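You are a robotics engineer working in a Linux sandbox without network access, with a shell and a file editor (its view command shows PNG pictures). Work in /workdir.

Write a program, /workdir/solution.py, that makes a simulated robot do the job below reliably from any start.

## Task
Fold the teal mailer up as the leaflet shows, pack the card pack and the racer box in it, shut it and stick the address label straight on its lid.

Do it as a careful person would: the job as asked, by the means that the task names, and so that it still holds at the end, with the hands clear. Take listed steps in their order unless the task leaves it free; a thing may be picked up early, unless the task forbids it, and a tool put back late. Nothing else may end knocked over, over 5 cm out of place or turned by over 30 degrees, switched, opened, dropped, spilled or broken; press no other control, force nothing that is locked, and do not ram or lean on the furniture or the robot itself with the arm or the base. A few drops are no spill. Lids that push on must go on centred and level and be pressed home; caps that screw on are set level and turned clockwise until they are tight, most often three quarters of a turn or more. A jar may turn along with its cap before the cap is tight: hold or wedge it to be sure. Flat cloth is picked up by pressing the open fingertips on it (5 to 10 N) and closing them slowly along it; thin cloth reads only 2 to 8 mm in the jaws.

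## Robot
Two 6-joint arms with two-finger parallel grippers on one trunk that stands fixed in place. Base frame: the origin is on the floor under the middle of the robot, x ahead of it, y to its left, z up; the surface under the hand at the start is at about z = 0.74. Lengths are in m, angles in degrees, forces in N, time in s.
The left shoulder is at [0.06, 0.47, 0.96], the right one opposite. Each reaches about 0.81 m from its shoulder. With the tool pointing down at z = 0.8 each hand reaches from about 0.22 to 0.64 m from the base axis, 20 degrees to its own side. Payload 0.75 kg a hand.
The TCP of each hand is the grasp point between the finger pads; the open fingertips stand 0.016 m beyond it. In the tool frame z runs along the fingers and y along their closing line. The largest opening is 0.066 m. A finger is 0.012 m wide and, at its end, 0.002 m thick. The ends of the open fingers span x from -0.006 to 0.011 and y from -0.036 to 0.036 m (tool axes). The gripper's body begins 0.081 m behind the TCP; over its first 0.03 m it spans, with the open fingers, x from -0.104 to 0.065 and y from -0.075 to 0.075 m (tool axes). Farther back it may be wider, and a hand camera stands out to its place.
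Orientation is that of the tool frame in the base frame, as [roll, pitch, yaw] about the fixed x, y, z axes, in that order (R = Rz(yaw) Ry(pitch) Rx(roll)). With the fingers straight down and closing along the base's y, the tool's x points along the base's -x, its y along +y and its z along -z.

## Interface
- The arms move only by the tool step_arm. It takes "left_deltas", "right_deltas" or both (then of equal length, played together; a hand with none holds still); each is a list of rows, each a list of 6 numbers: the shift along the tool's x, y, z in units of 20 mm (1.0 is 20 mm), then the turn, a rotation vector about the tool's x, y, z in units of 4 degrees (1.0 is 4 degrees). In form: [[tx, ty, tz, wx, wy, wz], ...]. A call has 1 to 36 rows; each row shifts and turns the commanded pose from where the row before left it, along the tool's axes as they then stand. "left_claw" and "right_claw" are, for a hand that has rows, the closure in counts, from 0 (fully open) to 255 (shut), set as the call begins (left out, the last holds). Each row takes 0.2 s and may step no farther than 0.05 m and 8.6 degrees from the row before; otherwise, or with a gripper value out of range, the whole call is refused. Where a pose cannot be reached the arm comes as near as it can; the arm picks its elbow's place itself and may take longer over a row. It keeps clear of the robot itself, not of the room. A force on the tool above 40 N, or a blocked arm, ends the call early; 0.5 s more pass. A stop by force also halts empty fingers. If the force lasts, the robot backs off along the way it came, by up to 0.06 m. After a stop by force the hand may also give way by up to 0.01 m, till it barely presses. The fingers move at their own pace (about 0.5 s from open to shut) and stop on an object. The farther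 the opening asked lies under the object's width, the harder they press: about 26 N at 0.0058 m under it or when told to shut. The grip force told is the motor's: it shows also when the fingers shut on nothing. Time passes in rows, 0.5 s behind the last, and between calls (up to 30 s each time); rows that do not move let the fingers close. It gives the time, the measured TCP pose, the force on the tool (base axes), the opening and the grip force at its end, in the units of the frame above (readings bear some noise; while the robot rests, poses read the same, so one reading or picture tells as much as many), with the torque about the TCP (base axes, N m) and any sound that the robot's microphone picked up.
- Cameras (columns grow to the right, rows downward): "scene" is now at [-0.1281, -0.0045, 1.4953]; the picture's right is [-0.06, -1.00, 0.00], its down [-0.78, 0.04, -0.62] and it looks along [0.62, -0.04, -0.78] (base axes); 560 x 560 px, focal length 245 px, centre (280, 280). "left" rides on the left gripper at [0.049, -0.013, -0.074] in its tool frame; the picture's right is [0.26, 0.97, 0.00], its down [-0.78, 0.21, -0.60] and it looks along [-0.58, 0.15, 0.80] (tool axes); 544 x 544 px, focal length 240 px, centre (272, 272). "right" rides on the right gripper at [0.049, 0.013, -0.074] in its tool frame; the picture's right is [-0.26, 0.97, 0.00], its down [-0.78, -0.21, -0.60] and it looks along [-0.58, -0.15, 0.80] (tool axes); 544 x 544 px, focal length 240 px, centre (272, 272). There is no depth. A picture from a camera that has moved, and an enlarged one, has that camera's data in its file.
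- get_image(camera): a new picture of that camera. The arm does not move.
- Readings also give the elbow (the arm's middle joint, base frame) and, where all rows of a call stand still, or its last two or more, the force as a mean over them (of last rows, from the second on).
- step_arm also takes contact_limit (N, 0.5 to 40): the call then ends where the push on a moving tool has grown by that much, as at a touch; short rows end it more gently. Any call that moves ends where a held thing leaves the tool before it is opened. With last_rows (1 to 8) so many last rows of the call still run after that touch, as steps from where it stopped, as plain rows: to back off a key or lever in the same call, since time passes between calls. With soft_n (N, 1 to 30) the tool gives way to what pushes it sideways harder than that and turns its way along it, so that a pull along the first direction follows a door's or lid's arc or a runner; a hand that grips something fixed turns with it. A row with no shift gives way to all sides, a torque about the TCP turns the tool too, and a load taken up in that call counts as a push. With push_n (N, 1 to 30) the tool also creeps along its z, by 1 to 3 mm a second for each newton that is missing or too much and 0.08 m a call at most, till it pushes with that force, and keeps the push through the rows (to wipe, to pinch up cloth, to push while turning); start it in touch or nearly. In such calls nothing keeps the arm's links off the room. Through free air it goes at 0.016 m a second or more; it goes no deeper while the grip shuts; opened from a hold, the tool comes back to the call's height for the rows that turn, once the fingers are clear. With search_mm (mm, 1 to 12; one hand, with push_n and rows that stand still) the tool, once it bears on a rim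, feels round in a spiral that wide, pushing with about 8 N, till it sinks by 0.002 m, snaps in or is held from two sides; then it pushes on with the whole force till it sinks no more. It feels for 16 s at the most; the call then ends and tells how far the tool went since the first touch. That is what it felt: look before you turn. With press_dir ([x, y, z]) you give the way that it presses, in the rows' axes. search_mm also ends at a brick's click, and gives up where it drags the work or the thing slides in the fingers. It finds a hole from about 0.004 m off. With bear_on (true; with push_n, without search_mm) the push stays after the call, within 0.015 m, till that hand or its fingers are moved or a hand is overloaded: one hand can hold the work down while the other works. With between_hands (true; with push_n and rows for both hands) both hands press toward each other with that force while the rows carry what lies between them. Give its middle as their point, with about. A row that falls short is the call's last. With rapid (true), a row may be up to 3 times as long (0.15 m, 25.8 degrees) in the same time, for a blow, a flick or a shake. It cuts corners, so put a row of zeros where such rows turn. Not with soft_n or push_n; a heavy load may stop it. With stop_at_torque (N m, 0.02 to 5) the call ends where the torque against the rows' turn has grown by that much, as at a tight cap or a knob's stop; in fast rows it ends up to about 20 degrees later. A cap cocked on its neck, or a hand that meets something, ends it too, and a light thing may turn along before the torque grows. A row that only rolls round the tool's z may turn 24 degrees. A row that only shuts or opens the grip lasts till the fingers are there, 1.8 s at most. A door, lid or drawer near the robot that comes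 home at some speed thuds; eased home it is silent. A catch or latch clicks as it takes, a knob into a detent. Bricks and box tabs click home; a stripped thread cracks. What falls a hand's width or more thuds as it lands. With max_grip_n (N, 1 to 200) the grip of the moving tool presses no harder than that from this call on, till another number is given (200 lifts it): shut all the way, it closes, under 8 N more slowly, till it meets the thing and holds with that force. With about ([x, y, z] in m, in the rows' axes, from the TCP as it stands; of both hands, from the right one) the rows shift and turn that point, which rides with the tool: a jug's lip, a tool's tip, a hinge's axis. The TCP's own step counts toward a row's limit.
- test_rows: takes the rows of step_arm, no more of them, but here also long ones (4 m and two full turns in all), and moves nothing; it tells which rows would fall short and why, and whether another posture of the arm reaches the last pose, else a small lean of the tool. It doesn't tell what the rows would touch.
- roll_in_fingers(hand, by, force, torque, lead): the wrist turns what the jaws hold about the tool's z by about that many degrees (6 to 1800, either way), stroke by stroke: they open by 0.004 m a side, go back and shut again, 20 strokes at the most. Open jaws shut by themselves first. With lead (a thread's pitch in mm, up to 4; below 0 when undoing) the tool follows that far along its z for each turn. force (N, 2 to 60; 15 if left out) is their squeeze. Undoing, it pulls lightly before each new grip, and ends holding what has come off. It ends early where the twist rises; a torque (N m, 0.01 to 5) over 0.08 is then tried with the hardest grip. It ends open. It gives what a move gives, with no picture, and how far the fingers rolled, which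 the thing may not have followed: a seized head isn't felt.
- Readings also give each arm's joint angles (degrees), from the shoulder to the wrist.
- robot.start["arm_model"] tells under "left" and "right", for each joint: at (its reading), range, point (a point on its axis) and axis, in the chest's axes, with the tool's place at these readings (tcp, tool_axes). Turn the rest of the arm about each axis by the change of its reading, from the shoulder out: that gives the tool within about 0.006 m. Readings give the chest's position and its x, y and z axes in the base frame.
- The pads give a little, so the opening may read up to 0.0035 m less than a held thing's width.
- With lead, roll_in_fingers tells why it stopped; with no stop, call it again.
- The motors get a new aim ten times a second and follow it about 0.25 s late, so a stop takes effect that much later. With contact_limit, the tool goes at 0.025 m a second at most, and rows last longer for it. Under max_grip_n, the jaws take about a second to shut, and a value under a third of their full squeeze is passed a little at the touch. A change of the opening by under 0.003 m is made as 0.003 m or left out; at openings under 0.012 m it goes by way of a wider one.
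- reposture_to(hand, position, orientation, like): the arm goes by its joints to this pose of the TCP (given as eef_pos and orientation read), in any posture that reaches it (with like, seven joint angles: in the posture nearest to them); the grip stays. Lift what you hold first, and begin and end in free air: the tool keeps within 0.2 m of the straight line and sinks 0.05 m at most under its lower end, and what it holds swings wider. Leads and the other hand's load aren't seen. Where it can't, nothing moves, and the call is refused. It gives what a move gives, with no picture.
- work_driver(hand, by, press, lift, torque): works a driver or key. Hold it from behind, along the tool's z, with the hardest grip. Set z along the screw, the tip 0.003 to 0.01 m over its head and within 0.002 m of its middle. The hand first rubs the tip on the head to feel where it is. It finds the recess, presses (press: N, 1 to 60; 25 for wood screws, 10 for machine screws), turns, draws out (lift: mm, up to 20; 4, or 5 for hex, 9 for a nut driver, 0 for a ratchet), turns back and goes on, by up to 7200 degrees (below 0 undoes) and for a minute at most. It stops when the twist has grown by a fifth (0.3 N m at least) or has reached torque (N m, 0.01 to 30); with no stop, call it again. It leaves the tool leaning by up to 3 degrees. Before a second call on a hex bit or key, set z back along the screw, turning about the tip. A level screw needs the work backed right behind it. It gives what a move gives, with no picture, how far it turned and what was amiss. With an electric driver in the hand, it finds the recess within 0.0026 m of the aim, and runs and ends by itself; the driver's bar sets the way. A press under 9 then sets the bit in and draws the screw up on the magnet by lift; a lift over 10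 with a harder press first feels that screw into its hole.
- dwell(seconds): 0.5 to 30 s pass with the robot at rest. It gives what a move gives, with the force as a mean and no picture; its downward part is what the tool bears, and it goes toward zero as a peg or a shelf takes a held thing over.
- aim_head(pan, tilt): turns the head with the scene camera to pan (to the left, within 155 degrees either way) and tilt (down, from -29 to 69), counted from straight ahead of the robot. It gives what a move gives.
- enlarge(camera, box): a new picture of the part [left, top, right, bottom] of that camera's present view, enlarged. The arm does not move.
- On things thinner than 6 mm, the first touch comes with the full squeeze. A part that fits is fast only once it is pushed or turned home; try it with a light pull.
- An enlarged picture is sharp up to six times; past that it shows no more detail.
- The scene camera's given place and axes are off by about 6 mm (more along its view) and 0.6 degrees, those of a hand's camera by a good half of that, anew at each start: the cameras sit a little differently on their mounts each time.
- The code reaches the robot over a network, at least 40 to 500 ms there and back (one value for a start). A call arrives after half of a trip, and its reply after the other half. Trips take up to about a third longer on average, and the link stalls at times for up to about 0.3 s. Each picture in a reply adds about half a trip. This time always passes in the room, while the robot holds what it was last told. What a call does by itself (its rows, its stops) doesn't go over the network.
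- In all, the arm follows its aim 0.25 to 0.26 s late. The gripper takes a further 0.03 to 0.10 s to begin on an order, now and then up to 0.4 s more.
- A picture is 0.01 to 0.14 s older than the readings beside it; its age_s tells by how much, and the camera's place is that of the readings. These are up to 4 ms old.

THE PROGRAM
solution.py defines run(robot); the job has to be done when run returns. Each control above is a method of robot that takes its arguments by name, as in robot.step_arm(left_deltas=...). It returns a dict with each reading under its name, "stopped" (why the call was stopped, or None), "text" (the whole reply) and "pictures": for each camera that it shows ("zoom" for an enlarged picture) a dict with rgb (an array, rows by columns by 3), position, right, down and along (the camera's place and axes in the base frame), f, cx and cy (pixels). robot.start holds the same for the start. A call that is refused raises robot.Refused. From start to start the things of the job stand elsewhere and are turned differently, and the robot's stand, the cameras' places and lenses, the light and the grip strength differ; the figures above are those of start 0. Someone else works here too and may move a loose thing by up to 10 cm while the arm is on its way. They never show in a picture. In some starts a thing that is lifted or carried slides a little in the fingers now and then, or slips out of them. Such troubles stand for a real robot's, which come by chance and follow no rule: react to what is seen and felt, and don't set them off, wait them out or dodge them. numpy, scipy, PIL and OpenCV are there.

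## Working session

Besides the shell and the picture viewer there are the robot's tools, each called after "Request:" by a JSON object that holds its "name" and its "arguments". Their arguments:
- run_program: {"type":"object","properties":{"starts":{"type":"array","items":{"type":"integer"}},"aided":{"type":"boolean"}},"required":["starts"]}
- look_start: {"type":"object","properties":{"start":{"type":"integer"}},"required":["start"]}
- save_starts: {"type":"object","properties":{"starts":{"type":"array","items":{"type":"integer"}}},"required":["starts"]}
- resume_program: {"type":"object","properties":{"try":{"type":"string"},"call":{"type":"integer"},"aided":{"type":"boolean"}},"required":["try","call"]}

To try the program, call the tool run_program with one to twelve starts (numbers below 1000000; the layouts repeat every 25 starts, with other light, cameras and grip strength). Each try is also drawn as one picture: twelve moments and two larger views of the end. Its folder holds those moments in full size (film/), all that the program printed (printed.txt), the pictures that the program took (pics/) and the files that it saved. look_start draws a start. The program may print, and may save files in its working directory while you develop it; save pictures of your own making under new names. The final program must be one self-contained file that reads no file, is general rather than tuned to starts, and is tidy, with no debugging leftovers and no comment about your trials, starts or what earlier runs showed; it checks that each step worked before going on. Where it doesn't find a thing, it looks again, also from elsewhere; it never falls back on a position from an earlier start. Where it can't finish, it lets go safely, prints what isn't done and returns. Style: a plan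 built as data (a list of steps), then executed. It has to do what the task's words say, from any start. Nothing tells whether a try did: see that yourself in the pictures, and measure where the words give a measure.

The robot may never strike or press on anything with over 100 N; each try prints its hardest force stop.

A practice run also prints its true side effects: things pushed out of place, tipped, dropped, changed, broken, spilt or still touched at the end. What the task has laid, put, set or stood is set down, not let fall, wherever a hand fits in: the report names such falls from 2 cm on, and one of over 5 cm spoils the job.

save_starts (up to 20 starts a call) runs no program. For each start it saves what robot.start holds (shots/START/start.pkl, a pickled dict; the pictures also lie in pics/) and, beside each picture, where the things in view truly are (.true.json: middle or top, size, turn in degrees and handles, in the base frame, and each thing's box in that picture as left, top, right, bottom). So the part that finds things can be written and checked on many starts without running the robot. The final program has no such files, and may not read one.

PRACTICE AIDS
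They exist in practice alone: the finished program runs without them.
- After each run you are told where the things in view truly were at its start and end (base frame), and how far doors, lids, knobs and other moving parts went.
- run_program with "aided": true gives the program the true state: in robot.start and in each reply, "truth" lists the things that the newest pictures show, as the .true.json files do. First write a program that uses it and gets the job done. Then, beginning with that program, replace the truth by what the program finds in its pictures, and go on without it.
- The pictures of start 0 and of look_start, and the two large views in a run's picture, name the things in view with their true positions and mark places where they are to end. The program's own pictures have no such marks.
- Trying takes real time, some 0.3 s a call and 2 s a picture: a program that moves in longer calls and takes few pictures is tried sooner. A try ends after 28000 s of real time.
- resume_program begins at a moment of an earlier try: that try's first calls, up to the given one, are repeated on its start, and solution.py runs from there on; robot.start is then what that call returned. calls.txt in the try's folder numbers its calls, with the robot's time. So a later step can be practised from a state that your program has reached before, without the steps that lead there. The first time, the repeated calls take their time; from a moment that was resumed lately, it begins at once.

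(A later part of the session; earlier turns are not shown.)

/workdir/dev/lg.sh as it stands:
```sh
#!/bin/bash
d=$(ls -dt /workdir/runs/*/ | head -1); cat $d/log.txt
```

```bash
cd /workdir/src; sed -n 381,751p s4_job.py
```

```text
    job.rig.move({hand: job.rig.arm[hand].goal})
    job.rig.grip(hand, 40)
    job.leave(hand, back=80)


def push_flap(job, hand, flap, point, leans, camera, top, rest):
    """Fold an upright flap over with the closed fingers on this point of it. The hand leans as given at 0 and 150 degrees."""
    side, now = SIDE[hand], job.mailer.angles[flap]

    def key(angle, under=4.0):
        lean = [np.interp(angle, (0, 150), row) for row in np.transpose(leans)]
        return angle, point[0], point[1] * side, -under, lean[0], lean[1] * side, camera * side

    job.sweep(hand, flap, [flap], [key(now, 18), *map(key, np.linspace(now, top, 6))], EY, 0, back=70, rest=rest)
    job.sweep(hand, flap, [flap], [key(top), key(100), key(85, 10)], EY, 0, stride=18)
    job.rig.move({hand: drawn_back(job.rig.arm[hand].goal, 80)}, free=True)
    job.mailer = job.mailer.changed(angles={flap: 90})


def fold_ears(job, hand):
    """Push the ears on one side in. The push is low, so that it hardly tilts the walls."""
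    hold_box(job, OTHER[hand])
    for end, leans, camera in (('front', ((-6, 38), (5, 46)), 205), ('back', ((8, 49), (-24, 55)), 190)):
        if job.mailer.angles[f'{hand} {end} ear'] < 76:
            push_flap(job, hand, f'{hand} {end} ear', (73 * END[end], 132), leans, camera, 153, 10)
    job.park(hand)
    let_go(job, OTHER[hand])


def right_back_wall(job, hand):
    """Tip the back wall inwards by a wing till it is all but upright. Any farther, and the side flap would catch the wing."""
    rig, side = job.rig, SIDE[hand]
    job.glance('back wall')
    if job.mailer.angles['back wall'] > 86.5:
        return
    axes = job.axes(10, 45 * side, 180 * side)
    behind = pose(axes, job.mailer.spot(f'{hand} wing', (190, 112 * side, -18)))
    rig.travel({hand: drawn_back(behind, 70)}, {hand: 0})
    for x in (64, 59, 54, 47):
        rig.move({hand: [behind, pose(axes, carry(job.mailer.frame, (x, 112 * side, 135)))]}, stride=8, rest=3)
        rig.move({hand: behind}, stride=12)
        job.mailer.angles['back wall'] = max(job.mailer.angles['back wall'], 86)
        job.glance('back wall')
        if job.mailer.angles['back wall'] > 86.5:
            break
    rig.move({hand: drawn_back(behind, 70)})


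def side_attitude(lean, side):
    """Leans and camera bearing of a hand at a side wall. The steeper it stands, the more it leans away from the lid."""
    return np.interp(lean, (0, 15, 28, 38, 47), (-33, -30, -18, -5, 0)), side * lean, 180 * side


def push_side(job, hand, width, *keys, **options):
    """Each key: three crease angles, the inner fingertip's reach along and gap to the inner wall, the hand's lean."""
    side, creases = SIDE[hand], [f'{hand} {part}' for part in SIDE_PARTS]
    keys = [(*angles, 4, side * (165 + reach), -under, *side_attitude(lean, side)) for *angles, reach, under, lean in keys]
    job.sweep(hand, creases[2], creases, keys, -side * EY, width, **options)


def beside(job, hand, y, z, lean):
    return pose(job.axes(*side_attitude(lean, SIDE[hand])), carry(job.mailer.frame, (4, y * SIDE[hand], z)))


def lift_side(job, hand):
    """Tilt the box till the side flap is clear of the table, get under the flap and lift it."""
    rig, holder = job.rig, OTHER[hand]
    level = box_grip(job.mailer, holder)
    rig.move({holder: raised(about(level[:3, 3], job.mailer.frame[:3, 0], 7 * SIDE[hand]) @ level, 16)}, stride=8, free=True)
    rig.move({hand: [beside(job, hand, 243, 22, 41), beside(job, hand, 216, 20, 41)]}, stride=15, free=True)
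    job.say(hand, 'floor', EZ)  # dev
    rig.move({hand: beside(job, hand, 203, 42, 50), holder: level}, stride=6)
    rig.move({holder: level}, force={holder: -12 * EZ})
    job.say(hand, 'floor', EZ)  # dev


def roll_side(job, hand):
    """Push the lifted side flap up, and then over the ears with the inner finger."""
    rig, inward = job.rig, -SIDE[hand] * job.mailer.frame[:3, 1]
    push_side(job, hand, 0, (12, 18, 8, 47, 3, 50), (30, 20, 12, 45, 3, 52), (60, 22, 16, 44, 3, 50))
    rig.move({hand: shift(*(-OPEN / 2 * cos(50) * inward - OPEN / 2 * sin(50) * EZ)) @ rig.arm[hand].goal})
    rig.grip(hand, OPEN)
    push_side(job, hand, OPEN, (60, 22, 16, 44, 3, 50), (86, 22, 16, 44, 1, 42), (86, 42, 24, 44, 0, 32),
              (86, 62, 34, 44, 0, 24), stride=7)


def catch_side(job, hand):
    """Stand up a side flap that has sprung open. It is pushed by its outer wall, as its other creases are weak by now."""
    side, wall = SIDE[hand], f'{hand} outer wall'
    now = job.mailer.angles[wall]

    def push(width, *keys):
        keys = [(angle, 4, reach * side, -under, *side_attitude(lean, side)) for angle, reach, under, lean in keys]
        job.sweep(hand, wall, [wall], keys, side * EY, width, stride=8, back=70)

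    if now < 28:
        push(0, (10, 175, 7, 40), (15, 144, 7, 40), (50, 144, 2, 48), (88, 144, 2, 48), (40, 144, 2, 48))
        job.rig.move({hand: drawn_back(job.rig.arm[hand].goal, 60)})
    now = np.clip(now, 48, 80) - 8
    push(OPEN, (now, 142, 2, np.interp(now, (40, 88), (56, 35))), (88, 142, 2, 35))


def astride(job, hand, width, level, lean=0):
    """Pose of a hand over a side wall, with its outer finger against the wall."""
    return beside(job, hand, 94.7 - width / 2, level, lean)


def squeeze_side(job, hand):
    """Close hard on the doubled wall, which takes its tabs over the floor, then draw them into their slots with a light grip."""
    job.mailer = job.mailer.changed(angles=dict(zip((f'{hand} {part}' for part in SIDE_PARTS), (88, 70, 20))))
    job.glance()
    rig, inward = job.rig, -SIDE[hand] * job.mailer.frame[:3, 1]
    push_side(job, hand, 56, (86, 62, 34, 44, 0, 24), (88, 76, 46, 44, 0, 17), stride=6)
    push_side(job, hand, 44, (88, 76, 46, 44, 0, 17), (90, 82, 58, 44, 0, 11), stride=6)
    for width, lean in ((30, 8), (18, 4), (12, 3)):
        rig.move({hand: astride(job, hand, width, 16, lean)}, stride=4, width={hand: width}, force={hand: inward - 3 * EZ}, rest=3)
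        job.say(hand, 'floor', SIDE[hand] * EY)  # dev
    rig.grip(hand, 0)
    job.say(hand, 'floor', SIDE[hand] * EY)  # dev
    rig.move({hand: astride(job, hand, 10, 22)}, width={hand: 0}, rest=3, max_grip_n=7)
    job.say(hand, 'floor', SIDE[hand] * EY)  # dev
    rig.move({hand: astride(job, hand, 10, 16)}, stride=3, force={hand: -10 * EZ}, rest=3)
    job.say(hand, 'floor', SIDE[hand] * EY)  # dev
    rig.move({hand: astride(job, hand, 20, 20)}, width={hand: 26}, max_grip_n=200)
    job.say(hand, 'floor', SIDE[hand] * EY)  # dev
    rig.move({hand: [astride(job, hand, 50, 32, 10), astride(job, hand, 44, 52, 26), astride(job, hand, 10, 75, 42)]},
             width={hand: OPEN}, stride=8)
    job.leave(hand, back=80)


def wall_top(job, hand, lean=36):
    """Pose of the closed fingers on top of a side wall, leaning out of the lid's way."""
    side = SIDE[hand]
    return pose(job.axes(-14, lean * side, 180 * side), carry(job.mailer.frame, (0, 89 * side, 69.5)))


def fold_side(job, hand):
    rig, outer = job.rig, job.mailer.angles[f'{hand} outer wall']
    before = rig.clicks - job.clicks[hand] * (outer > 82)
    job.clicks[hand] = 0
    hold_box(job, OTHER[hand])
    right_back_wall(job, hand)
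    if outer < 20 and sum(job.mailer.angles[f'{hand} {part}'] for part in SIDE_PARTS) < 60:
        rig.travel({hand: beside(job, hand, 250, 110, 42)}, {hand: 0})
        lift_side(job, hand)
        roll_side(job, hand)
    else:
        catch_side(job, hand)
    squeeze_side(job, hand)
    let_go(job, OTHER[hand])
    job.clicks[hand] = rig.clicks - before


def press_side(job, hand):
    tip = wall_top(job, hand)
    job.approach(hand, tip, 60, 0)
    job.press(hand, tip, 6)
    job.rig.move({hand: tip}, force={hand: -14 * EZ}, rest=3)
    job.say(hand, 'floor', EZ)  # dev
    job.leave(hand, back=60)
    job.finished.add(f'{hand} side')


# ---------------------------------------------------------------- packing and shutting

BERTHS = {'card pack': -24, 'racer box': 34}


def goods_grip(thing):
    """Pose, in a thing's own frame, of a hand that holds it by its long sides."""
    return pose(attitude(-9, 0, 0), (0, 0, thing.size[2] - 11))


def pick_up(job, name, home):
    """Take one of the goods with the left hand, the way round that is nearer to how it will be set down."""
    rig, arm, thing = job.rig, job.rig.arm['left'], job.find(name)
    hold = goods_grip(thing)
    frames = [frame for frame in (thing.frame, thing.frame @ pose(turn(EZ, 180)))
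              if arm.reaches(at_level(frame @ hold, 130), frame @ hold)] or [thing.frame]
    thing.frame = min(frames, key=lambda frame: np.abs(arm.joints_for(frame @ hold) - arm.joints_for(home @ hold)).max())
    opening = min(thing.size[1] + (12 if job.mailer.holds(thing.middle) else 30), OPEN)
    rig.travel({'left': at_level(thing.frame @ hold, 130)}, {'left': opening})
    rig.move({'left': raised(thing.frame @ hold, 45)}, free=True)
    rig.settle('left')
    thing, seen = fit_edges(thing, rig.picture('left'), ON_THE_FLAT, vec(8, 8, 4))
    job.seen_thing(name, thing, seen)  # dev
    if seen < 0.55:
        raise Moved(f'the {name} has been moved')
    rig.move({'left': [raised(thing.frame @ hold, 20), thing.frame @ hold]}, stride=8, free=True)
    rig.grip('left', 0, rest=7, max_grip_n=12)
    job.say('left', 'floor', EZ)  # dev
    if abs(arm.width - thing.size[1]) > 7:
        raise Setback(f'the {name} is not in the fingers')
    return thing


def set_down(job, tip, width):
    rig = job.rig
    rig.move({'left': raised(tip, 5)}, stride=12, carrying=True, free=True)
    rig.settle('left')
    rig.move({'left': tip}, stride=3, force={'left': -2 * EZ}, rest=2)
    job.say('left', 'floor', EZ)  # dev
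    rig.grip('left', width + 6, max_grip_n=200)
    rig.move({'left': [raised(tip, 30), at_level(tip, 130)]}, stride=15, free=True)


def pack(job, name):
    """Carry a thing low to the box, over its side wall, and set it down lengthwise towards the lid."""
    rig, arm = job.rig, job.rig.arm['left']
    home = job.mailer.frame @ shift(3, BERTHS[name], CARD)
    thing = pick_up(job, name, home)
    hold = goods_grip(thing)
    taken, gate = thing.frame @ hold, job.mailer.frame @ shift(-10, 200, 40) @ hold
    try:
        rig.move({'left': raised(taken, 30)}, stride=12, carrying=True, free=True)
        if not job.mailer.holds(thing.middle):
            rig.travel({'left': gate}, stride=25, carrying=True)
            rig.move({'left': [shift(*-50 * home[:3, 1]) @ at_level(gate, 95), at_level(shift(*-13 * home[:3, 0]) @ home @ hold, 95)]},
                     carrying=True, free=True)
        job.check()
        held, seen = fit_edges(Block(arm.tip @ inv(hold), thing.size), rig.picture('left'), np.eye(6)[[0, 2, 4]], vec(20, 6, 8))
        job.seen_thing(name, held, seen, carry(inv(arm.tip @ inv(hold)), held.frame[:3, 3]), gap(held.frame, arm.tip @ inv(hold)))  # dev
        if seen > 0.5:
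            hold = inv(held.frame) @ arm.tip
        rig.move({'left': raised(home @ hold, arm.tip[2, 3] - (home @ hold)[2, 3])}, stride=10, carrying=True, free=True)
        set_down(job, home @ hold, thing.size[1])
    except Setback:
        if abs(arm.width - thing.size[1]) < 7 and arm.asked < 1:
            rig.move({'left': at_level(arm.tip, 100)}, stride=12)
            rig.travel({'left': at_level(taken, 100)})
            set_down(job, taken, thing.size[1])
        raise
    job.goods[name] = Block(home, thing.size)
    rig.move({'left': at_level(gate, 150)}, free=True)
    job.park('left')


def is_packed(job, attempts, name):
    """Whether a thing lies on the floor of the box in its own half, clear of where the lid's flaps go in."""
    if name not in job.goods:
        return False
    x, y, z = carry(inv(job.mailer.frame), job.find(name).corners()).T
    return z.min() < 8 and abs(x.mean()) < 25 and np.abs(y).max() < 76 and abs(y.mean() - BERTHS[name]) < 8 + 3 * attempts


def crease_tuck(job, angle, seconds):
    """Pinch the tuck flap from the side and fold it well over."""
    rig, now = job.rig, job.mailer.angles['tuck flap']

    def grip(angle):
        return on_panel(job.mailer.changed(angles={'tuck flap': angle}), 'tuck flap', (267, 58, CARD / 2), 70, 0, -1)

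    hold_box(job, 'right', packed=True)
    rig.travel({'left': drawn_back(grip(now), 90)}, {'left': 44})
    rig.move({'left': grip(now)}, stride=15, free=True)
    rig.grip('left', 0)
    rig.move({'left': list(map(grip, np.linspace(now, angle, 16)[1:]))}, stride=10)
    rig.call('dwell', seconds=seconds)
    job.say('left', 'tuck flap', EZ)  # dev
    rig.move({'left': list(map(grip, np.linspace(angle, angle - 55, 7)[1:]))}, stride=15)
    rig.grip('left', 30)
    job.leave('left', back=90)
    let_go(job, 'right')


def start_wing(job, hand):
    """Pinch a wing and turn it forwards. A mere push would only shut the lid."""
    rig, side, wing = job.rig, SIDE[hand], f'{hand} wing'
    now = job.mailer.angles[wing]

    def grip(angle):
        tip = on_panel(job.mailer.changed(angles={wing: angle}), wing, (178, 125 * side, CARD / 2), 35 * side, 0, side)
        return about(tip[:3, 3], EZ, -0.12 * angle * side) @ tip

    rig.travel({hand: drawn_back(grip(now), 80)}, {hand: 44})
    rig.move({hand: grip(now)}, stride=15, free=True)
    rig.grip(hand, 0)
    rig.move({hand: list(map(grip, np.linspace(now, 95, 12)[1:]))}, stride=10, rest=8)
    job.say(hand, wing, EZ)  # dev
    rig.move({hand: list(map(grip, np.linspace(95, 45, 6)[1:]))}, stride=15)
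    rig.grip(hand, 36)
    rig.move({hand: drawn_back(grip(45), 70)}, free=True)
    job.say(hand, wing, EZ)  # dev
    job.mailer = job.mailer.changed(angles={wing: 45})


def crease_wing(job, hand, opening):
    """Wipe a wing over with one finger while the other passes behind the lid, and squeeze the two together."""
    rig, side, wing = job.rig, SIDE[hand], f'{hand} wing'
    axes, ahead, now = job.axes(0, 68 * side, 90 * side), -job.mailer.frame[:3, 0], job.mailer.angles[wing]

    def wiping(angle, under=1.0, width=OPEN):
        return finger(axes, job.mailer.changed(angles={wing: angle}).spot(wing, (174, 124 * side, -under)), ahead, width)

    def around(level):
        return pose(axes, job.mailer.spot('lid', (174, 22 * side, level)))

    rig.travel({hand: drawn_back(wiping(now, 16), 60)}, {hand: OPEN})
    rig.move({hand: wiping(now, 16)}, stride=15, free=True)
    inward = {hand: -4 * side * job.mailer.frame[:3, 1]}
    rig.move({hand: list(map(wiping, np.linspace(now, 125, 7)))}, stride=8, force=inward)
    rig.move({hand: wiping(142, 1, 34)}, width={hand: 34}, force=inward, rest=2)
    job.say(hand, wing, ahead)  # dev
    rig.move({hand: around(opening / 2)}, width={hand: opening}, stride=6, force=inward, rest=15)
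    job.say(hand, wing, ahead)  # dev
    for width in (40, 54, OPEN):
        rig.move({hand: around(width / 2 + 2)}, width={hand: width}, stride=6)
    rig.move({hand: drawn_back(around(OPEN / 2 + 2), 120)}, stride=15, free=True)
    job.say(hand, wing, ahead)  # dev
    job.mailer = job.mailer.changed(angles={wing: 92})


def fold_wing(job, hand):
    hold_box(job, OTHER[hand], packed=True)
    if job.mailer.angles[f'{hand} wing'] < 40:
        start_wing(job, hand)
    crease_wing(job, hand, 25)
    job.park(hand)
    let_go(job, OTHER[hand])


def shut_lid(job):
    """With one finger on the lid and one on the tuck flap, lead the flap in behind the front wall. Then press the lid home."""
    rig = job.rig

    def axes(lean):
        return job.mailer.frame[:3, :3] @ turn(EY, lean) @ attitude(0, 17, 90)

    def astride(angle):
        folded, slant = job.mailer.changed(angles={'lid': angle, 'tuck flap': 113}), np.interp(angle, (0, 68), (8, 42))
        reach = 38 * cos(slant) / sin(113)
        front = folded.spot('tuck flap', (231.4 + reach, 25, 0))
        rear = folded.spot('lid', (231.4 - 38 * sin(slant) + reach * cos(113), 25, 0))
        return pose(axes(slant - angle), (front + rear) / 2)

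    def behind(angle, lean, width):
        spot = job.mailer.changed(angles={'lid': angle}).spot('lid', (196, 25, 0))
        return finger(axes(lean), spot, job.mailer.frame[:3, 0], width)

    def on_tuck(angle, above=0.0):
        spot = job.mailer.changed(angles={'tuck flap': angle}).spot('tuck flap', (273.5, 25, -above))
        return finger(axes(8 - lid), spot, -job.mailer.frame[:3, 0], 54)

    lid, tuck = job.mailer.angles['lid'], job.mailer.angles['tuck flap']
    rig.travel({'right': drawn_back(wall_top(job, 'right'), 60), 'left': raised(on_tuck(tuck), 40)}, {'right': 0, 'left': 54})
    job.check()
    job.press('right', wall_top(job, 'right'), 10)
    rig.move({'left': raised(on_tuck(tuck), 5)}, free=True)
    rig.settle('left')
    rig.move({'left': list(map(on_tuck, np.linspace(tuck, 110, 7)))}, stride=6, force={'left': -6 * EZ}, rest=2)
    rig.insist('left', -6 * EZ, 18)
    job.say('left', 'floor', EZ)  # dev
    rig.move({'left': astride(lid)}, width={'left': 41}, force={'left': -6 * EZ}, rest=3)
    job.say('left', 'floor', EZ)  # dev
    rig.move({'left': list(map(astride, np.linspace(lid, 50, 10)[1:]))}, stride=7, force={'left': -4 * EZ}, rest=2)
    push = rig.insist('left', -4 * EZ, 14)
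    job.say('left', 'floor', EZ)  # dev
    rig.move({'left': list(map(astride, np.linspace(50, 68, 5)[1:]))}, stride=5, force={'left': push}, rest=2)
    rig.insist('left', push, 14)
    job.say('left', 'floor', EZ)  # dev
    rig.move({'left': behind(69, -12, 44)}, width={'left': 47}, stride=5, force={'left': -6 * EZ})
    job.say('left', 'floor', EZ)  # dev
    rig.move({'left': [behind(angle, 8, 47) for angle in (72, 78, 84, 90)]}, stride=5, force={'left': -8 * EZ})
    job.say('left', 'floor', EZ)  # dev
    rig.move({'left': behind(90, 8, 47)}, force={'left': -12 * EZ})
    rig.call('dwell', seconds=20)
    job.say('left', 'floor', EZ)  # dev
    rig.move({'left': behind(90, 8, 47)})
    rig.move({'left': behind(78, 8, 47)}, stride=2)
    job.say('left', 'floor', EZ)  # dev
    job.leave('left', 'right', back=80)
```

```bash
cd /workdir/src; cat s4b_label.py s5_plan.py; cat d0_dev.py
```

```text
# ---------------------------------------------------------------- the label

STAND = (178.0, 833.0)              # how far forwards and how far up the robot's own base plate reaches
GRIPPER_BODY = np.array([(x, y, z) for xs, ys, zs in (((-24, 24), (-50, 0, 50), (-57,)), ((-22, 22), (-75, 0, 75), (-97, -122)),
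                                                      ((62,), (0, 26), (-88, -112)))
                         for x, y, z in itertools.product(xs, ys, zs)])
LID_TOP = 67.5


class Pinch:
    """A way to take the label's free end from its left (1) or right (-1), the hand swung, leant and twisted so."""

    def __init__(self, side, swing, lean, twist):
        self.side = side
        self.axes = (turn(EX, side * twist) @ turn(EY, lean) @ turn(EZ, side * (90 + swing))
                     @ np.column_stack([side * EY, -side * EZ, -EX]))
        self.depth = 5 + 10 * np.tan(np.radians(twist))
        self.opening = min((self.depth + 10) / cos(twist), OPEN)

    def tip(self, label, out, level, width):
        """Pose of the hand with its lower finger this far out from the label's middle line, at this level."""
        return finger(label.frame[:3, :3] @ self.axes, carry(label.frame, (-32, self.side * out, level)), -EZ, width)

    def path(self, label):
        beside = self.tip(label, 38, -self.depth, self.opening)
        return [drawn_back(beside, 120), beside, self.tip(label, 19, -self.depth, self.opening), self.tip(label, 10, 120, 0)]

    def clearance(self, label):
        points = np.vstack([carry(tip, GRIPPER_BODY) for tip in self.path(label)])
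        return (points[:, ::2] - STAND).max(1).min()

    def grasp(self):
        """Pose of the hand in the frame of the label once that has sprung flat between the fingers."""
        up = self.axes[:, 1] * np.sign(self.axes[2, 1])
        return pose(turn(np.cross(up, EZ), np.degrees(np.arccos(up[2]))) @ self.axes, (-32, 14 * self.side, 0))


PINCHES = [Pinch(-1, 0, 15, 55), Pinch(1, 0, 15, 55), Pinch(1, -15, 15, 55), Pinch(-1, -15, 22, 65), Pinch(1, -15, 22, 65)]


def see_label(job):
    rough = job.elsewhere(lambda: find_label(job.rig.picture('scene')))
    stencil = Stencil(job.rig.close_up(rough.middle, 190), LABEL, on_dark=True)
    job.label = fit_block(rough, [stencil], ON_THE_FLAT)[0]
    job.seen_thing(LABEL, job.label)  # dev


def take_label(job):
    """Hook one finger under the end that stands out from the feeder, close the fingers and peel the label off."""
    rig, arm = job.rig, job.rig.arm['right']
    see_label(job)
    for pinch in sorted(PINCHES, key=lambda pinch: -min(pinch.clearance(job.label), 12)):
        if rig.enter('right', pinch.path(job.label)) and rig.allows('right', pinch.path(job.label)):
            break
    else:
        raise Setback('the label is out of reach')
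    note('pinch', PINCHES.index(pinch), arm.flipped, [round(p.clearance(job.label)) for p in PINCHES])  # dev
    rig.move({'right': drawn_back(pinch.path(job.label)[1], 35)}, width={'right': pinch.opening}, free=True)
    rig.settle('right')
    label, match = fit_block(job.label, [Stencil(rig.picture('right'), LABEL, on_dark=True)], ON_THE_FLAT, 2)
    job.seen_thing(LABEL, label, match, gap(label.frame, job.label.frame))  # dev
    if match < 0.4 or gap(label.frame, job.label.frame)[0] > 12:
        raise Moved('the label has been moved')
    rig.move({'right': pinch.path(label)[1:3]}, stride=6, free=True)
    job.snap('right')  # dev
    rig.move({'right': pinch.tip(label, 18, 2, pinch.opening)}, stride=5)
    for width in pinch.opening * vec(0.6, 0.3, 0):
        rig.move({'right': pinch.tip(label, 18, 3, width)}, width={'right': width}, rest=2)
    job.snap('right')  # dev
    rig.move({'right': pinch.tip(label, 10, 55, 0)}, stride=4)
    rig.move({'right': pinch.tip(label, 10, 120, 0)}, stride=10)
    job.snap('right')  # dev
    job.grasp = pose(turn(EZ, 90 + 90 * pinch.side)) @ pinch.grasp()
    job.park('right')


def measure_grasp(job):
    """See how the label lies between the fingers. Returns whether that is much as it was thought to."""
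    guess = Block(job.rig.arm['right'].tip @ inv(job.grasp), SIZES[LABEL])
    stencil = Stencil(job.rig.close_up(guess.middle, 190), LABEL)
    seen = fit_block(guess, [stencil], np.eye(6)[[0, 1, 3, 5]])[0]
    seen, match = fit_block(seen, [stencil], np.eye(6)[[0, 1, 3, 4, 5]])
    offset = inv(guess.frame) @ seen.frame
    job.seen_thing(LABEL, seen, match, offset[:3, 3], np.degrees(rotvec_of(offset)))  # dev
    if match < 0.4:
        job.grasp = None
        raise Setback('the label is not in the fingers')
    _, pitch, yaw = np.degrees(rotvec_of(offset))
    job.grasp = inv(nudge(vec(*offset[:2, 3], 0, 0, np.clip(pitch, -8, 8), yaw))) @ job.grasp
    return norm(offset[:2, 3]) < 3 and abs(yaw) < 1


def lay_label(job):
    """Set the label's left edge on the lid, lower the rest, pin it with the other hand and let go."""
    rig, home = job.rig, job.mailer.frame @ shift(1, 0, LID_TOP)

    def tilted(angle, x=0.0, y=0.0, z=0.0):
        return home @ shift(x, y, z) @ about(29.5 * EY, EX, -angle) @ job.grasp

    if not rig.enter('right', [tilted(35, z=120), tilted(20, y=-15, z=70), tilted(35), tilted(30, y=-35, z=-14)]):
        raise Setback('the lid is out of reach')
    for _ in range(4):
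        rig.move({'right': tilted(20, y=-15, z=70)}, free=True)
        rig.settle('right')
        if measure_grasp(job):
            break
    job.check()
    rig.move({'right': tilted(35, z=10)}, free=True)
    rig.settle('right')
    low = tilted(30, y=-3.5, z=-14)
    rig.move({'right': [tilted(35), low]}, stride=3)
    job.snap('right')  # dev
    job.grasp = None
    thumb = pose(job.axes(0, 27, 90), carry(home, (0, 19, 1)))
    rig.travel({'left': drawn_back(thumb, 70)}, {'left': 50})
    job.press('left', thumb, 7, 50)
    opened = finger(low[:3, :3], low[:3, 3], -EZ, 14)
    rig.move({'right': opened}, width={'right': 14}, rest=3)
    rig.move({'right': shift(*-30 * home[:3, 1]) @ opened}, stride=4)
    job.leave('right', 'left', back=60)


def label_on_lid(job):
    """The label's pose in the mailer's frame, or None if it is not on the lid."""
    guess = Block(job.mailer.frame @ shift(1, 0, LID_TOP), SIZES[LABEL])
    seen, match = fit_block(guess, [Stencil(job.rig.close_up(guess.middle, 230), LABEL)], ON_THE_FLAT)
    job.seen_thing(LABEL, seen, match)  # dev
    return inv(job.mailer.frame) @ seen.frame if match > 0.6 and gap(seen.frame, guess.frame)[0] < 35 else None


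def press_label(job):
    """Dab the whole label down with the fingertips."""
    label = label_on_lid(job)
    if label is None:
        raise Setback('the label is not seen on the lid')
    frame = job.mailer.frame @ label
    dabs = [(pose(frame[:3, :3] @ attitude(0, 14, 90), carry(frame, (0, y, 0))), width)
            for width, ys in ((22, (22, 8, -8, -22)), (OPEN, (-22, -8, 8, 22))) for y in ys]
    job.approach('left', dabs[0][0], 60, dabs[0][1])
    for tip, width in dabs:
        job.press('left', tip, 4, width)
        job.rig.move({'left': raised(tip, 6)}, stride=6)
    job.leave('left', back=60)
    job.finished.add('label')


# ---------------------------------------------------------------- getting ready

def find_blank(job):
    """Park the hands, find the flat mailer and learn from it how the head's camera really sits."""
    rig = job.rig
    job.park(*HANDS)
    rig.call('aim_head', pan=GAZES[-1][0], tilt=GAZES[-1][1])
    blank = job.elsewhere(lambda: find_flat(rig.picture('scene')))
    picture = rig.close_up(carry(blank.frame, (80, 0, 0)), 620)
    blank = refine(blank, [picture], [], (20, 12, 7, 4))
    if fit_camera(blank, picture, (6, 4, 3)) is None:
        raise Setback('the flat mailer is not seen well')
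    rig.correct_head(picture.camera)
    job.mailer = blank


def measure_arm(job, hand):
    try:
        calibrate_arm(job.rig, hand, job.mailer)
    finally:
        job.park(hand)
        picture = job.rig.close_up(carry(job.mailer.frame, (80, 0, 0)), 700)
        before, job.mailer = job.mailer, refine(climb(rove(job.mailer, [picture]), [picture]), [picture], [])
    if gap(before.frame, job.mailer.frame)[0] > 2:
        raise Moved('the mailer has been moved')
    job.finished.add(f'{hand} arm')


def survey(job):
    """Measure from the arms' own origin from now on, and choose where on the table each part of the work is done."""
    rig, middle = job.rig, job.mailer.frame[:3, 3]
    drift = np.mean([middle - carry(arm.base, middle) for arm in rig.arm.values()], 0)[:2]
    for arm in rig.arm.values():
        arm.base, arm.goal = shift(*drift) @ arm.base, shift(*drift) @ arm.goal
    rig.correct_head(shift(*drift) @ rig.view.camera)
    job.mailer = job.mailer.changed((*drift, 0))
    see_label(job)
    job.obstacles = [(outline_of(feeder_corners(job.label)), 50), (job.elsewhere(lambda: find_board(rig.picture('scene'))), 20)]
    feeder, board = job.obstacles[0][0][:, 1].max(), job.obstacles[1][0][:, 1].min()
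    flat = max(min(0, board - 245), min(feeder + 245, (feeder + board) / 2))
    left = min(flat, max(board - 265, feeder + 245, -100))
    job.places = {'back ear': vec(297, flat, -flat / 9), 'back wall': vec(395, flat, 0), 'front wall': vec(415, flat, -12),
                  'left side': vec(385, left, 0), 'right side': vec(380, np.clip(feeder + 395, flat, 140), 0),
                  'packing': vec(392, np.clip(board - 240, -10, 20), 0), 'lid': vec(392, 20, 0)}
    note('survey', drift, feeder, board, [int(p[1]) for p in job.places.values()])  # dev


# ---------------------------------------------------------------- the plan

class Step:
    """One item of the plan.

    done(job, attempts) tells whether it holds, and act(job, attempts) tries to bring that about once the steps that
    it needs hold. folds gives the angles at which it should leave creases, or None if the mailer is not to be looked at.
    """

    def __init__(self, name, act, done, folds=(), needs=(), tries=4):
        self.name, self.act, self.done, self.needs, self.tries = name, act, done, needs, tries
        self.folds = None if folds is None else dict(folds)


def doing(action, *arguments):
    return lambda job, attempts: action(job, *arguments)


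def noted(mark):
    return lambda job, attempts: mark in job.finished


def folded(least, *creases):
    return lambda job, attempts: all(job.mailer.angles[name] >= least - 2 * attempts for name in creases)


def placed(work):
    def done(job, attempts):
        miss = job.mailer.place - job.places[work]
        slack = max(1.0 if job.mailer.angles['front wall'] > 60 else 1.35, attempts / 3)
        return norm(miss[:2]) < 9 * slack and abs(miss[2]) < 3.5 * slack

    return Step(f'slide the mailer into place for the {work}', lambda job, attempts: slide(job, job.places[work]), done, tries=12)


def handle(end, place):
    ear = f'left {end} ear'
    return Step(f'raise the {ear} as a handle', doing(raise_handle, end),
                lambda job, attempts: job.mailer.angles[ear] > 30 or job.mailer.angles[f'{end} wall'] > 30,
                {ear: 55}, [place], 6)


def wall(end, angle, seconds, rest, least, needs):
    return Step(f'fold the {end} wall', lambda job, attempts: crease_wall(job, end, min(angle + 3 * attempts, 164), seconds),
                folded(least, f'{end} wall'), {f'{end} wall': rest, f'left {end} ear': 3}, needs)


def side(hand, place):
    ears = [f'{hand} {end} ear' for end in END]
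    tuck_in = Step(f'fold the {hand} ears in', doing(fold_ears, hand), folded(74, *ears), dict.fromkeys(ears, 86), [place])
    roll = Step(f'roll the {hand} side wall over the ears till its tabs click', doing(fold_side, hand),
                lambda job, attempts: job.mailer.angles[f'{hand} outer wall'] > 82 and (job.clicks[hand] >= 2 or attempts >= 4),
                dict.fromkeys(['front wall', 'back wall', *ears, *(f'{hand} {part}' for part in SIDE_PARTS)], 90),
                [tuck_in, place], 6)
    return Step(f'press the {hand} side wall home', doing(press_side, hand),
                lambda job, attempts: f'{hand} side' in job.finished and job.mailer.angles[f'{hand} outer wall'] > 82, needs=[roll])


def build_plan():
    far, askew, front = placed('back ear'), placed('front wall'), placed('lid')
    wings = [Step(f'fold the {hand} wing of the lid', doing(fold_wing, hand), folded(82, f'{hand} wing'),
                  {f'{hand} wing': 88}, [front]) for hand in HANDS]
    tuck = Step('fold the tuck flap', doing(crease_tuck, 116, 1), folded(42, 'tuck flap'), {'tuck flap': 60}, [front])
    shut = Step('shut the lid', doing(shut_lid), folded(85, 'lid'), {'lid': 90, 'tuck flap': 90}, [tuck, *wings, front])
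    take = Step('take the label off its feeder', doing(take_label), lambda job, attempts: job.grasp is not None, None)
    return [
        Step('find the flat mailer', doing(find_blank), lambda job, attempts: job.mailer is not None, None),
        *(Step(f'measure the {hand} arm', doing(measure_arm, hand), noted(f'{hand} arm'), None) for hand in HANDS),
        Step('find the board and the feeder', doing(survey), lambda job, attempts: bool(job.places)),
        wall('back', 130, 3, 60, 40, [handle('back', far), far]),
        wall('back', 158, 10, 91, 85, [placed('back wall')]),
        wall('front', 158, 10, 91, 85, [handle('front', askew), askew]),
        *(side(hand, placed(f'{hand} side')) for hand in HANDS),
        *(Step(f'pack the {name}', doing(pack, name), partial(is_packed, name=name), needs=[placed('packing')], tries=6)
          for name in BERTHS),
        shut,
        Step('lay the label on the lid', doing(lay_label), lambda job, attempts: label_on_lid(job) is not None, needs=[shut, take]),
        Step('press the label down', doing(press_label), noted('label')),
    ]


def achieve(job, step):
    """Work at a step till it holds. An attempt that is given up because a thing was moved counts for little."""
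    attempts = 0.0
    while not step.done(job, int(attempts)):
        if attempts >= step.tries:
            raise Stuck(f'could not {step.name}')
        for need in step.needs:
            achieve(job, need)
        job.begin(step, attempts)  # dev
        folds = step.folds
        try:
            step.act(job, int(attempts))
            attempts += 1
        except Setback as setback:
            print(f'{step.name}: {setback}')
            note('SETBACK', setback)  # dev
            job.recover()
            attempts += 0.25 if isinstance(setback, Moved) else 1
        if folds is not None:
            job.look(folds)


def run(robot):
    job, plan = Job(robot), build_plan()
    for index, step in enumerate(plan):
        try:
            achieve(job, step)
        except (Setback, Stuck) as trouble:
            job.recover()
            print(f'Stopped: {trouble}. Not done:', '; '.join(step.name for step in plan[index:]))
            return
    print('The mailer is folded, packed, shut and labelled.')


# ---- dev layer
import pickle, os, time
np.set_printoptions(precision=2, suppress=True, linewidth=220)
LOG = open('log.txt', 'w') if not os.environ.get('OFFLINE') else None
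def note(*a): print(*a, file=LOG, flush=True)
def short(n): return ''.join(x[0] for x in n.split())
class Spy:
    def __init__(s, robot, n=0):
        s._r = robot; s.start = robot.start; s.Refused = robot.Refused; s.n = n; s.truth = {}; s.now = {}; s.fresh = set(); s.eat(robot.start); s.last = robot.start
    def eat(s, r):
        if r.get('truth'):
            s.now = {x['name'].replace('teal mailer ', '').replace('lid wing', 'wing'): x for x in r['truth']}
            for k, x in s.now.items():
                if k in s.truth and k not in PANELS and 'centre' in x and 'centre' in s.truth[k]:
                    d = (vec(*x['centre']) - s.truth[k]['centre']) * 1000
                    if norm(d) > 15 and k != LABEL: note('   jump', s.n, k, d.round(), round(x.get('yaw', 0) - s.truth[k].get('yaw', 0)), 'tilt', x.get('tilt'))
            s.truth.update(s.now); s.fresh |= set(s.now)
    def __getattr__(s, k):
        f = getattr(s._r, k)
        def g(**a):
            s.n += 1; r = f(**a); s.eat(r); s.last = r if 'clock' in r and 'left_eef_pos' in r else s.last
            if r.get('stopped'): note('STOP', s.n, r['stopped'][:110])
            for kk, v in r.items():
                if not ('times; it has' in kk or kk.startswith(('left_', 'right_', 'chest', 'head', 'left joints', 'right joints', 'stopped')) or kk in ('text', 'clock', 'truth', 'pictures', 'arm_model', 'stops so far', 'taken')): note('NOTE', s.n, kk, ':', v)
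            return r
        return g
    def angles(s):
        return ' '.join(f"{short(k)}={x['now']:.0f}" for k, x in s.now.items() if 'now' in x and abs(x['now']) > 1.5)
    def mailer(s):
        m = s.truth['teal mailer']
        return Mailer(m['centre'][0] * 1000, m['centre'][1] * 1000, m['yaw'] + 90, {k: x['now'] for k, x in s.truth.items() if k in PANELS and 'now' in x})
def true_things(t):
    out = {}
    for n, extra in (('card pack', 90), ('racer box', 0), (LABEL, 90)):
        if n in t: x = t[n]; out[n] = Block(on_table(x['centre'][0] * 1000, x['centre'][1] * 1000, x['yaw'] + extra, x['centre'][2] * 1000 - SIZES[n][2] / 2 - TABLE), SIZES[n])
    return out
KINDS = (Arm, Rig, Mailer, Job, Block, Picture)
def plain(o):
    if isinstance(o, Picture): return ('@', 'Picture', dict(camera=o.camera, focal=o.focal, centre=o.centre, rgb=[0] * len(o.rgb)))
    if isinstance(o, KINDS): return ('@', type(o).__name__, plain({k: v for k, v in o.__dict__.items() if k != 'robot'}))
    if isinstance(o, dict): return {k: plain(v) for k, v in o.items()}
    return o
def full(o):
    if isinstance(o, tuple) and len(o) == 3 and isinstance(o[0], str) and o[0] == '@':
        x = object.__new__(globals()[o[1]]); x.__dict__.update(full(o[2])); return x
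    if isinstance(o, dict): return {k: full(v) for k, v in o.items()}
    return o
def save(job):
    r = job.rig.robot; pickle.dump((plain(job), r.n, r.truth), open(f'ck_{r.n}.pkl', 'wb'))
def restore(blob, robot):
    j, n, truth = pickle.loads(blob); job = full(j); job.rig.robot = None
    for a in job.rig.arm.values(): a.__dict__.setdefault('bias', np.zeros(6)); a.__dict__.setdefault('push', np.zeros(3))
    job.rig.__dict__.setdefault('stopped', [])
    if robot is not None:
        job.rig.robot = Spy(robot, n); job.rig.robot.truth = truth | job.rig.robot.truth
    return job
def guarded(f):
    def run(robot):
        try: f(restore(CK, robot) if CK else Job(Spy(robot)))
        except Exception:
            import traceback; note("\n".join(l[:170] for l in traceback.format_exc().splitlines() if "^^" not in l and "~~" not in l)[-900:])
    return run
COUNT = {}; MOST = [5]; SNAP = [False]; UNTIL = [99]; T0 = time.time()
def _snap(job, h, X=None, span=220):
    job.rig.close_up(job.rig.arm[h].tip[:3, 3] if X is None else X, span); R = job.rig.robot
    if X is None and LABEL in R.now: L = R.now[LABEL]; note('  snap', R.n, *[L.get(k) for k in ('centre', 'yaw', 'tilt')], job.rig.arm[h].tip[:3, 3].round(), job.rig.arm[h].force.round())
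def _say(job, h='right', panel='floor', outward=EZ):
    R = job.rig.robot; a = job.rig.arm[h]
    if SNAP[0]:
        job.snap(h, carry(job.mailer.frame, (0, 0, 60)), 420); m = R.mailer(); t = a.tip; t = t @ shift(0, np.sign(t[:3, 1] @ outward) * a.width / 2, 0)
        note('  say', R.n, f"{R.angles()} at {(m.place).round()} tip {carry(inv(m.frames()[list(PANELS).index(panel)]),t[:3,3]).round(1)} F {a.force.round()} w {a.width:.1f}")
def _begin(job, step, attempts):
    R = job.rig.robot; COUNT[step.name] = COUNT.get(step.name, 0) + 1
    if COUNT[step.name] > (MOST[0] if 'slide' not in step.name else 12): raise Stuck('dev limit')
    save(job); note(f'== {R.n} t{R.last.get("clock"):.0f} r{time.time()-T0:.0f} {step.name} #{attempts}')
def _seen(job, pictures, m):
    R = job.rig.robot
    if pictures: pickle.dump(dict(cams=[p.camera for p in pictures], job=plain(job), seen=m and plain(m), truth=R.truth), open(f'look_{R.n}.pkl', 'wb'))
    if m is None: return
    t = R.mailer() if 'teal mailer' in R.truth else m
    note('look' if pictures else ' glance', R.n, m.place.round(), (m.place - t.place).round(), ' '.join(f"{short(k)}={v:.0f}" + (f"/{t.angles[k]:.0f}" if k in R.fresh and abs(v - t.angles[k]) > 2.5 else '' if k in R.fresh else '?') for k, v in m.angles.items() if (abs(v) > 4 or abs(t.angles[k]) > 4) and (v != 90 or k in R.fresh and abs(t.angles[k] - 90) > 5)))
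    R.fresh = set()
def _seen_thing(job, name, b, *more):
    R = job.rig.robot; t = true_things(R.truth).get(name, b); drift = (job.mailer.place - R.mailer().place) if 'teal mailer' in R.truth else vec(0, 0, 0)
    note('  thing', R.n, name[:5], b.frame[:3, 3].round(), round(yaw_of(b.frame)), 'err', ((b.frame - t.frame)[:3, 3] - (*drift[:2], 0)).round(1), round(wrap(yaw_of(b.frame) - yaw_of(t.frame) - drift[2], 180), 1), *[np.round(x, 2) for x in more])
Job.say, Job.snap, Job.begin, Job.seen, Job.seen_thing = _say, _snap, _begin, _seen, _seen_thing
@guarded
def run(job):
    plan = build_plan()
    for job.index in range(getattr(job, 'index', 0), min(len(plan), UNTIL[0])):
        try: achieve(job, plan[job.index])
        except (Setback, Stuck) as trouble:
            note('GAVE UP', trouble); job.recover(); return
    save(job); note('DONE', job.rig.robot.n, job.rig.robot.last.get('clock'), round(time.time() - T0))
```

```bash
cd /workdir/src; cat lg.sh; echo; F="quality|check|say|jump" ./lg.sh 085_start27 240 300 | cut -c1-260; echo ----; F="quality|check|say|jump" ./lg.sh 085_start32 560 605 | cut -c1-260; echo ---; F="quality|check|say|jump" ./lg.sh 085_start39 730 790 | cut -c1-260
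```

```text
#!/bin/bash
# lg.sh RUN [from] [to] : compact log
f=$(ls -d /workdir/runs/$1*|head -1)/log.txt
awk -v a=${2:-0} -v b=${3:-99999} '/^== /{on=($2>=a && $2<b)} on' $f | grep -vE "${F:-quality|  check}" | cut -c1-${W:-170} | sed -E 's/\.([] ])/\1/g; s/ +/ /g; s/\[ /[/g; s/ \]/]/g'

== 247 t405 r525 fold the front wall #0.0
NOTE 251 left hand out of reach, approached as far as the arm can : row 2 (row 2: the arm would meet the robot's body; short by 0.005 m and 0.0 degrees)
trouble {'left': (array([46., 26., 132., -46., -33., -86]), (np.float64(33.38388867267121), np.float64(0.9375175226514844)))}
SETBACK a move was stopped: left hand out of reach, approached as far as the arm can
look 261 [418 -26 -9] [3 1 0] bw=89 lfe=57 lbe=6 rbe=-29
== 261 t425 r543 fold the front wall #1.0
NOTE 265 left hand out of reach, approached as far as the arm can : row 2 (row 2: the arm would meet the robot's body; short by 0.007 m and 0.0 degrees)
trouble {'left': (array([46., 26., 132., -46., -33., -86]), (np.float64(33.81910307527316), np.float64(1.1880755573386583)))}
SETBACK a move was stopped: left hand out of reach, approached as far as the arm can
look 275 [418 -26 -9] [3 1 0] bw=89 lfe=57 lbe=6 rbe=-29
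== 275 t445 r561 fold the front wall #2.0
NOTE 279 left hand out of reach, approached as far as the arm can : row 2 (row 2: the arm would meet the robot's body; short by 0.009 m and 0.0 degrees)
trouble {'left': (array([45., 25., 133., -46., -33., -87]), (np.float64(38.04496486585116), np.float64(1.1675888078690269)))}
SETBACK a move was stopped: left hand out of reach, approached as far as the arm can
look 289 [418 -26 -9] [3 1 0] bw=89 lfe=57 lbe=6 rbe=-29
== 289 t465 r578 fold the front wall #3.0
NOTE 293 left hand out of reach, approached as far as the arm can : row 2 (row 2: the arm would meet the robot's body; short by 0.007 m and 0.0 degrees)
trouble {'left': (array([46., 26., 133., -46., -33., -87]), (np.float64(34.514811229143305), np.float64(0.9178956797645105)))}
SETBACK a move was stopped: left hand out of reach, approached as far as the arm can
look 303 [418 -26 -9] [3 1 0] bw=89 lfe=57 lbe=6 rbe=-29
GAVE UP could not fold the front wall
----
== 566 t975 r1305 pack the card pack #0.0
 thing 569 card [246 444 749] 15 err [-0.4 0 0] 1.4
NOTE 572 left hand out of reach, approached as far as the arm can : row 2 (row 2: the arm would meet the robot's body; short by 0.004 m and 0.0 degrees)
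trouble {'left': (array([14., -20., 158., -11., 35., -141]), (np.float64(27.35388114747896), np.float64(0.8359135806230301)))}
SETBACK a move was stopped: left hand out of reach, approached as far as the arm can
look 582 [392 21 -0] [-2 -3 -0] low=89 row=89 rwt=90/81 riw=90/98
 thing 585 card [247 445 749] 14 err [0.4 0.4 0] -0.3
== 585 t999 r1326 pack the card pack #1.0
 thing 588 card [247 444 749] 18 err [0.1 -0.7 0] 3.6
NOTE 591 left hand out of reach, approached as far as the arm can : row 3 (row 3: the arm would meet the robot's body; short by 0.023 m and 0.0 degrees)
trouble {'left': (array([15., -19., 158., -11., 34., -138]), (np.float64(24.6843076536557), np.float64(0.5096211003889988)))}
SETBACK a move was stopped: left hand out of reach, approached as far as the arm can
look 601 [392 21 -0] [-2 -3 -0] low=89 row=89 rwt=90/81 riw=90/98
 thing 604 card [247 446 749] 14 err [-0.1 1.3 0] -0.1
== 604 t1027 r1349 pack the card pack #2.0
 thing 607 card [245 443 749] 18 err [-2.2 -1.2 0] 4.2
NOTE 610 left hand out of reach, approached as far as the arm can : row 3 (row 3: the arm would meet the robot's body; short by 0.023 m and 0.0 degrees)
trouble {'left': (array([15., -19., 158., -11., 34., -137]), (np.float64(24.03175846014197), np.float64(0.26168250528414105)))}
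SETBACK a move was stopped: left hand out of reach, approached as far as the arm can
look 620 [392 21 -0] [-2 -3 -0] low=89 row=89 rwt=90/81 riw=90/98
 thing 623 card [246 446 749] 16 err [-0.7 1.8 0] 1.6
---
== 736 t1216 r1619 fold the right wing of the lid #0.0
look 774 [391 20 -2] [-2 2 0] l=-8 tf=55/60 low=89 lwt=90/85 lw=90 row=89 rwt=90/83 riw=90/96 rw=95/90
== 774 t1296 r1764 shut the lid #0.0
SETBACK the left hand cannot reach [459 43 977]
look 779 [391 19 -1] [-2 1 1] l=-9? tf=126/60 low=89 lwt=90/85 lw=90 row=89? rwt=90/83 rw=91
== 779 t1299 r1769 shut the lid #1.0
SETBACK the left hand cannot reach [453 43 930]
look 784 [391 19 -1] [-2 1 1] l=-9? tf=123/60 low=89 lwt=90/85 lw=90 row=89? rwt=90/83 rw=88
== 784 t1302 r1775 shut the lid #2.0
SETBACK the left hand cannot reach [452 43 931]
look 789 [391 19 -1] [-2 1 1] l=-9? tf=126/60 low=89 lwt=90/85 lw=90 row=89? rwt=90/83 rw=89
== 789 t1306 r1781 shut the lid #3.0
SETBACK the left hand cannot reach [453 43 929]
look 794 [391 20 -1] [-2 2 1] l=-9? tf=123/60 low=89 lwt=90/85 lw=90 row=89? rwt=90/83 rw=88
GAVE UP could not shut the lid
```

```bash
cd /workdir/src; F="quality|check|say|jump" ./lg.sh 085_start28 100 140 | cut -c1-260; F="quality|check|say|jump" ./lg.sh 085_start28 770 800 | cut -c1-400; echo ----; F="quality|check|say|jump" ./lg.sh 085_start37 830 862 | cut -c1-260; echo ---; F="quality|check|say" ./lg.sh 085_start33 805 875 | cut -c1-260;  F="quality|check|say" ./lg.sh 085_start33 135 160 | cut -c1-260
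```

```text
== 106 t207 r230 slide the mailer into place for the back ear #3.0
 shove right 66.0 [304 -13 743] [297 0 1]
STOP 113 stopped in row 3 (right hand): the force on the tool passed its limit at 40 N (the readings are from after the
trouble {'right': (array([62., 48., 74., -1., 57., 62]), (np.float64(4.852318305560209), np.float64(0.6658673632614599)))}
SETBACK a move was stopped: stopped in row 3 (right hand): the force on the tool passed its limit at 40 N (the readings are from after the stop); the commanded pose is no
look 123 [273 -14 1] [-4 2 -0] 
== 123 t232 r256 slide the mailer into place for the back ear #4.0
 shove right 66.0 [303 -13 743] [297 0 1]
 behind [8.55 -4.54] [0.87 -0.92 0.04]
look 138 [294 2 2] [-4 2 -0] 
== 138 t257 r285 raise the left back ear as a handle #0.0
look 167 [295 2 1] [-3 2 -1] lbe=57
== 771 t1545 r2126 take the label off its feeder #0.0
 thing 773 addre [263 -350 815] -11 err [-0.3 0.2 0] -0.4
NOTE 775 every row is in reach : 
pinch 1 False [9, 37, 51, 26, 51]
 thing 780 addre [263 -349 815] -11 err [-1 0.8 0] -0.5 0.95 [0.89 0.12]
 snap 782 [0.267, -0.351, 0.815] -100.0 0 [237 -344 810] [5 7 -4]
 snap 787 [0.267, -0.353, 0.825] -100.0 0 [234 -333 819] [-6 -11 7]
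 snap 790 [0.264, -0.344, 0.916] -110.0 54 [232 -335 934] [-1 0 -6]
== 791 t1579 r2173 lay the label on the lid #0.0
SETBACK reposture_to was refused: it found no way there; nothing moved
look 797 [399 13 -3] [-3 1 -0] l=88/91 tf=87 low=88 lw=90 row=90 rw=93
 thing 798 addre [410 73 808] -5 err [8.7 361.4 -137.5] -23.8 -1.0
== 798 t1582 r2185 lay the label on the lid #1.0
SETBACK reposture_to was refused: it found no way there; nothing moved
look 804 [399 13 -3] [-3 1 -0] l=90 tf=86 low=88 lw=90 row=90 rw=93
 thing 805 addre [524 130 808] -6 err [123.9 417.2 -136.5] -24.4 0.87
----
== 834 t1464 r2042 take the label off its feeder #0.0
 thing 836 addre [234 -412 815] -23 err [1.4 -0.3 0] 0.1
NOTE 838 every row is in reach : 
pinch 1 False [-1, 26, 38, 6, 36]
 thing 842 addre [234 -412 815] -24 err [1.4 -0.5 0] -0.3 0.94 [0.13 0.41]
 snap 844 [0.23, -0.413, 0.815] -113.0 0 [211 -399 808] [3 7 -1]
 snap 849 [0.232, -0.415, 0.825] -107.0 0 [208 -389 820] [-7 -9 14]
 snap 852 [0.231, -0.404, 0.917] -123.0 60 [208 -392 935] [0 1 -5]
== 853 t1492 r2080 lay the label on the lid #0.0
SETBACK reposture_to was refused: it found no way there; nothing moved
look 859 [392 15 -2] [3 1 -0] l=91 low=88 lwt=90/82 liw=90/97 lw=89 row=90 rw=89
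 thing 860 addre [403 41 808] -1 err [-1.1 326.7 -140.5] -12.0 -1.0
== 860 t1494 r2090 lay the label on the lid #1.0
SETBACK reposture_to was refused: it found no way there; nothing moved
look 866 [392 15 -2] [3 1 -0] l=91 low=88 lwt=90/82 liw=90/97 lw=89 row=90 rw=89
 thing 867 addre [403 38 808] -1 err [3.2 325 -139.5] -12.1 -1.0
---
== 810 t1664 r2299 take the label off its feeder #0.0
 thing 812 addre [233 -456 815] -2 err [4.3 -0 0] 0.2
NOTE 814 every row is in reach : 
pinch 2 False [-1, -1, 10, 6, 10]
 thing 817 addre [233 -455 815] -2 err [4.9 0.6 0] -0.0 0.92 [0.83 0.27]
 snap 819 [0.228, -0.455, 0.815] -91.0 0 [205 -446 808] [-3 17 -4]
 snap 824 [0.224, -0.474, 0.815] -83.0 0 [201 -438 819] [-3 -4 6]
 snap 827 [0.224, -0.474, 0.815] -83.0 0 [200 -446 934] [1 1 -6]
== 828 t1697 r2329 lay the label on the lid #0.0
 thing 834 addre [429 6 887] -2 err [204 482.9 72.4] -9.1 63.48 [34.13 2.2 -0.39] [-67.07 -0.93 -3.2]
 thing 839 addre [445 -19 896] 9 err [219.5 457.7 80.5] 2.1 26.7 [49.84 -23.31 -0.02] [-85.98 0.16 24.12]
 thing 844 addre [217 -7 892] 79 err [-8.1 469.9 76.7] 71.7 0.0 [-177.73 -14.58 0] [29.12 0 80.89]
SETBACK the label is not in the fingers
look 852 [394 17 -1] [1 -3 -0] l=91 low=87 lwt=90/85 liw=90/95 lw=91 row=90 rw=92
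 thing 853 addre [492 61 808] -69 err [266.5 538 -7.5] -75.4 0.77
== 853 t1734 r2366 take the label off its feeder #0.0
 thing 855 addre [233 -476 815] 7 err [7.2 1.3 0] 0.4
NOTE 857 every row is in reach : 
pinch 3 False [2, -1, 1, 16, 6]
 thing 860 addre [237 -474 815] 8 err [11.7 2.8 0] 1.0 0.37 [4.73 0.56]
SETBACK the label has been moved
== 863 t1751 r2379 take the label off its feeder #0.25
 thing 865 addre [232 -476 815] 7 err [6.9 1.3 0] 0.5
NOTE 867 every row is in reach : 
pinch 3 False [1, -1, 1, 15, 6]
 thing 870 addre [238 -474 815] 8 err [12.5 2.9 0] 1.1 0.33 [5.83 0.61]
SETBACK the label has been moved
== 873 t1765 r2392 take the label off its feeder #0.5
 thing 875 addre [232 -476 815] 7 err [6.8 1.2 0] 0.6
NOTE 877 every row is in reach : 
pinch 3 False [2, -1, 1, 16, 6]
 thing 880 addre [237 -475 815] 7 err [11.7 2.6 0] 0.4 0.35 [5.04 0.17]
SETBACK the label has been moved
GAVE UP dev limit
== 138 t271 r319 fold the back wall #0.0
SETBACK reposture_to was refused: it found no way there; nothing moved
look 159 [300 -46 8] [1 -2 0] bw=65 lbe=6
== 159 t317 r374 slide the mailer into place for the back wall #0.0
 shove right 66.0 [281 -64 744] [395 -45 8]
 jump 167 teal mailer [72 15 0] 15 tilt 0
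 behind [15 -9.35] [0.77 -3.76 -0.04]
look 174 [387 -36 24] [2 -1 1] bw=62 lbe=6
```

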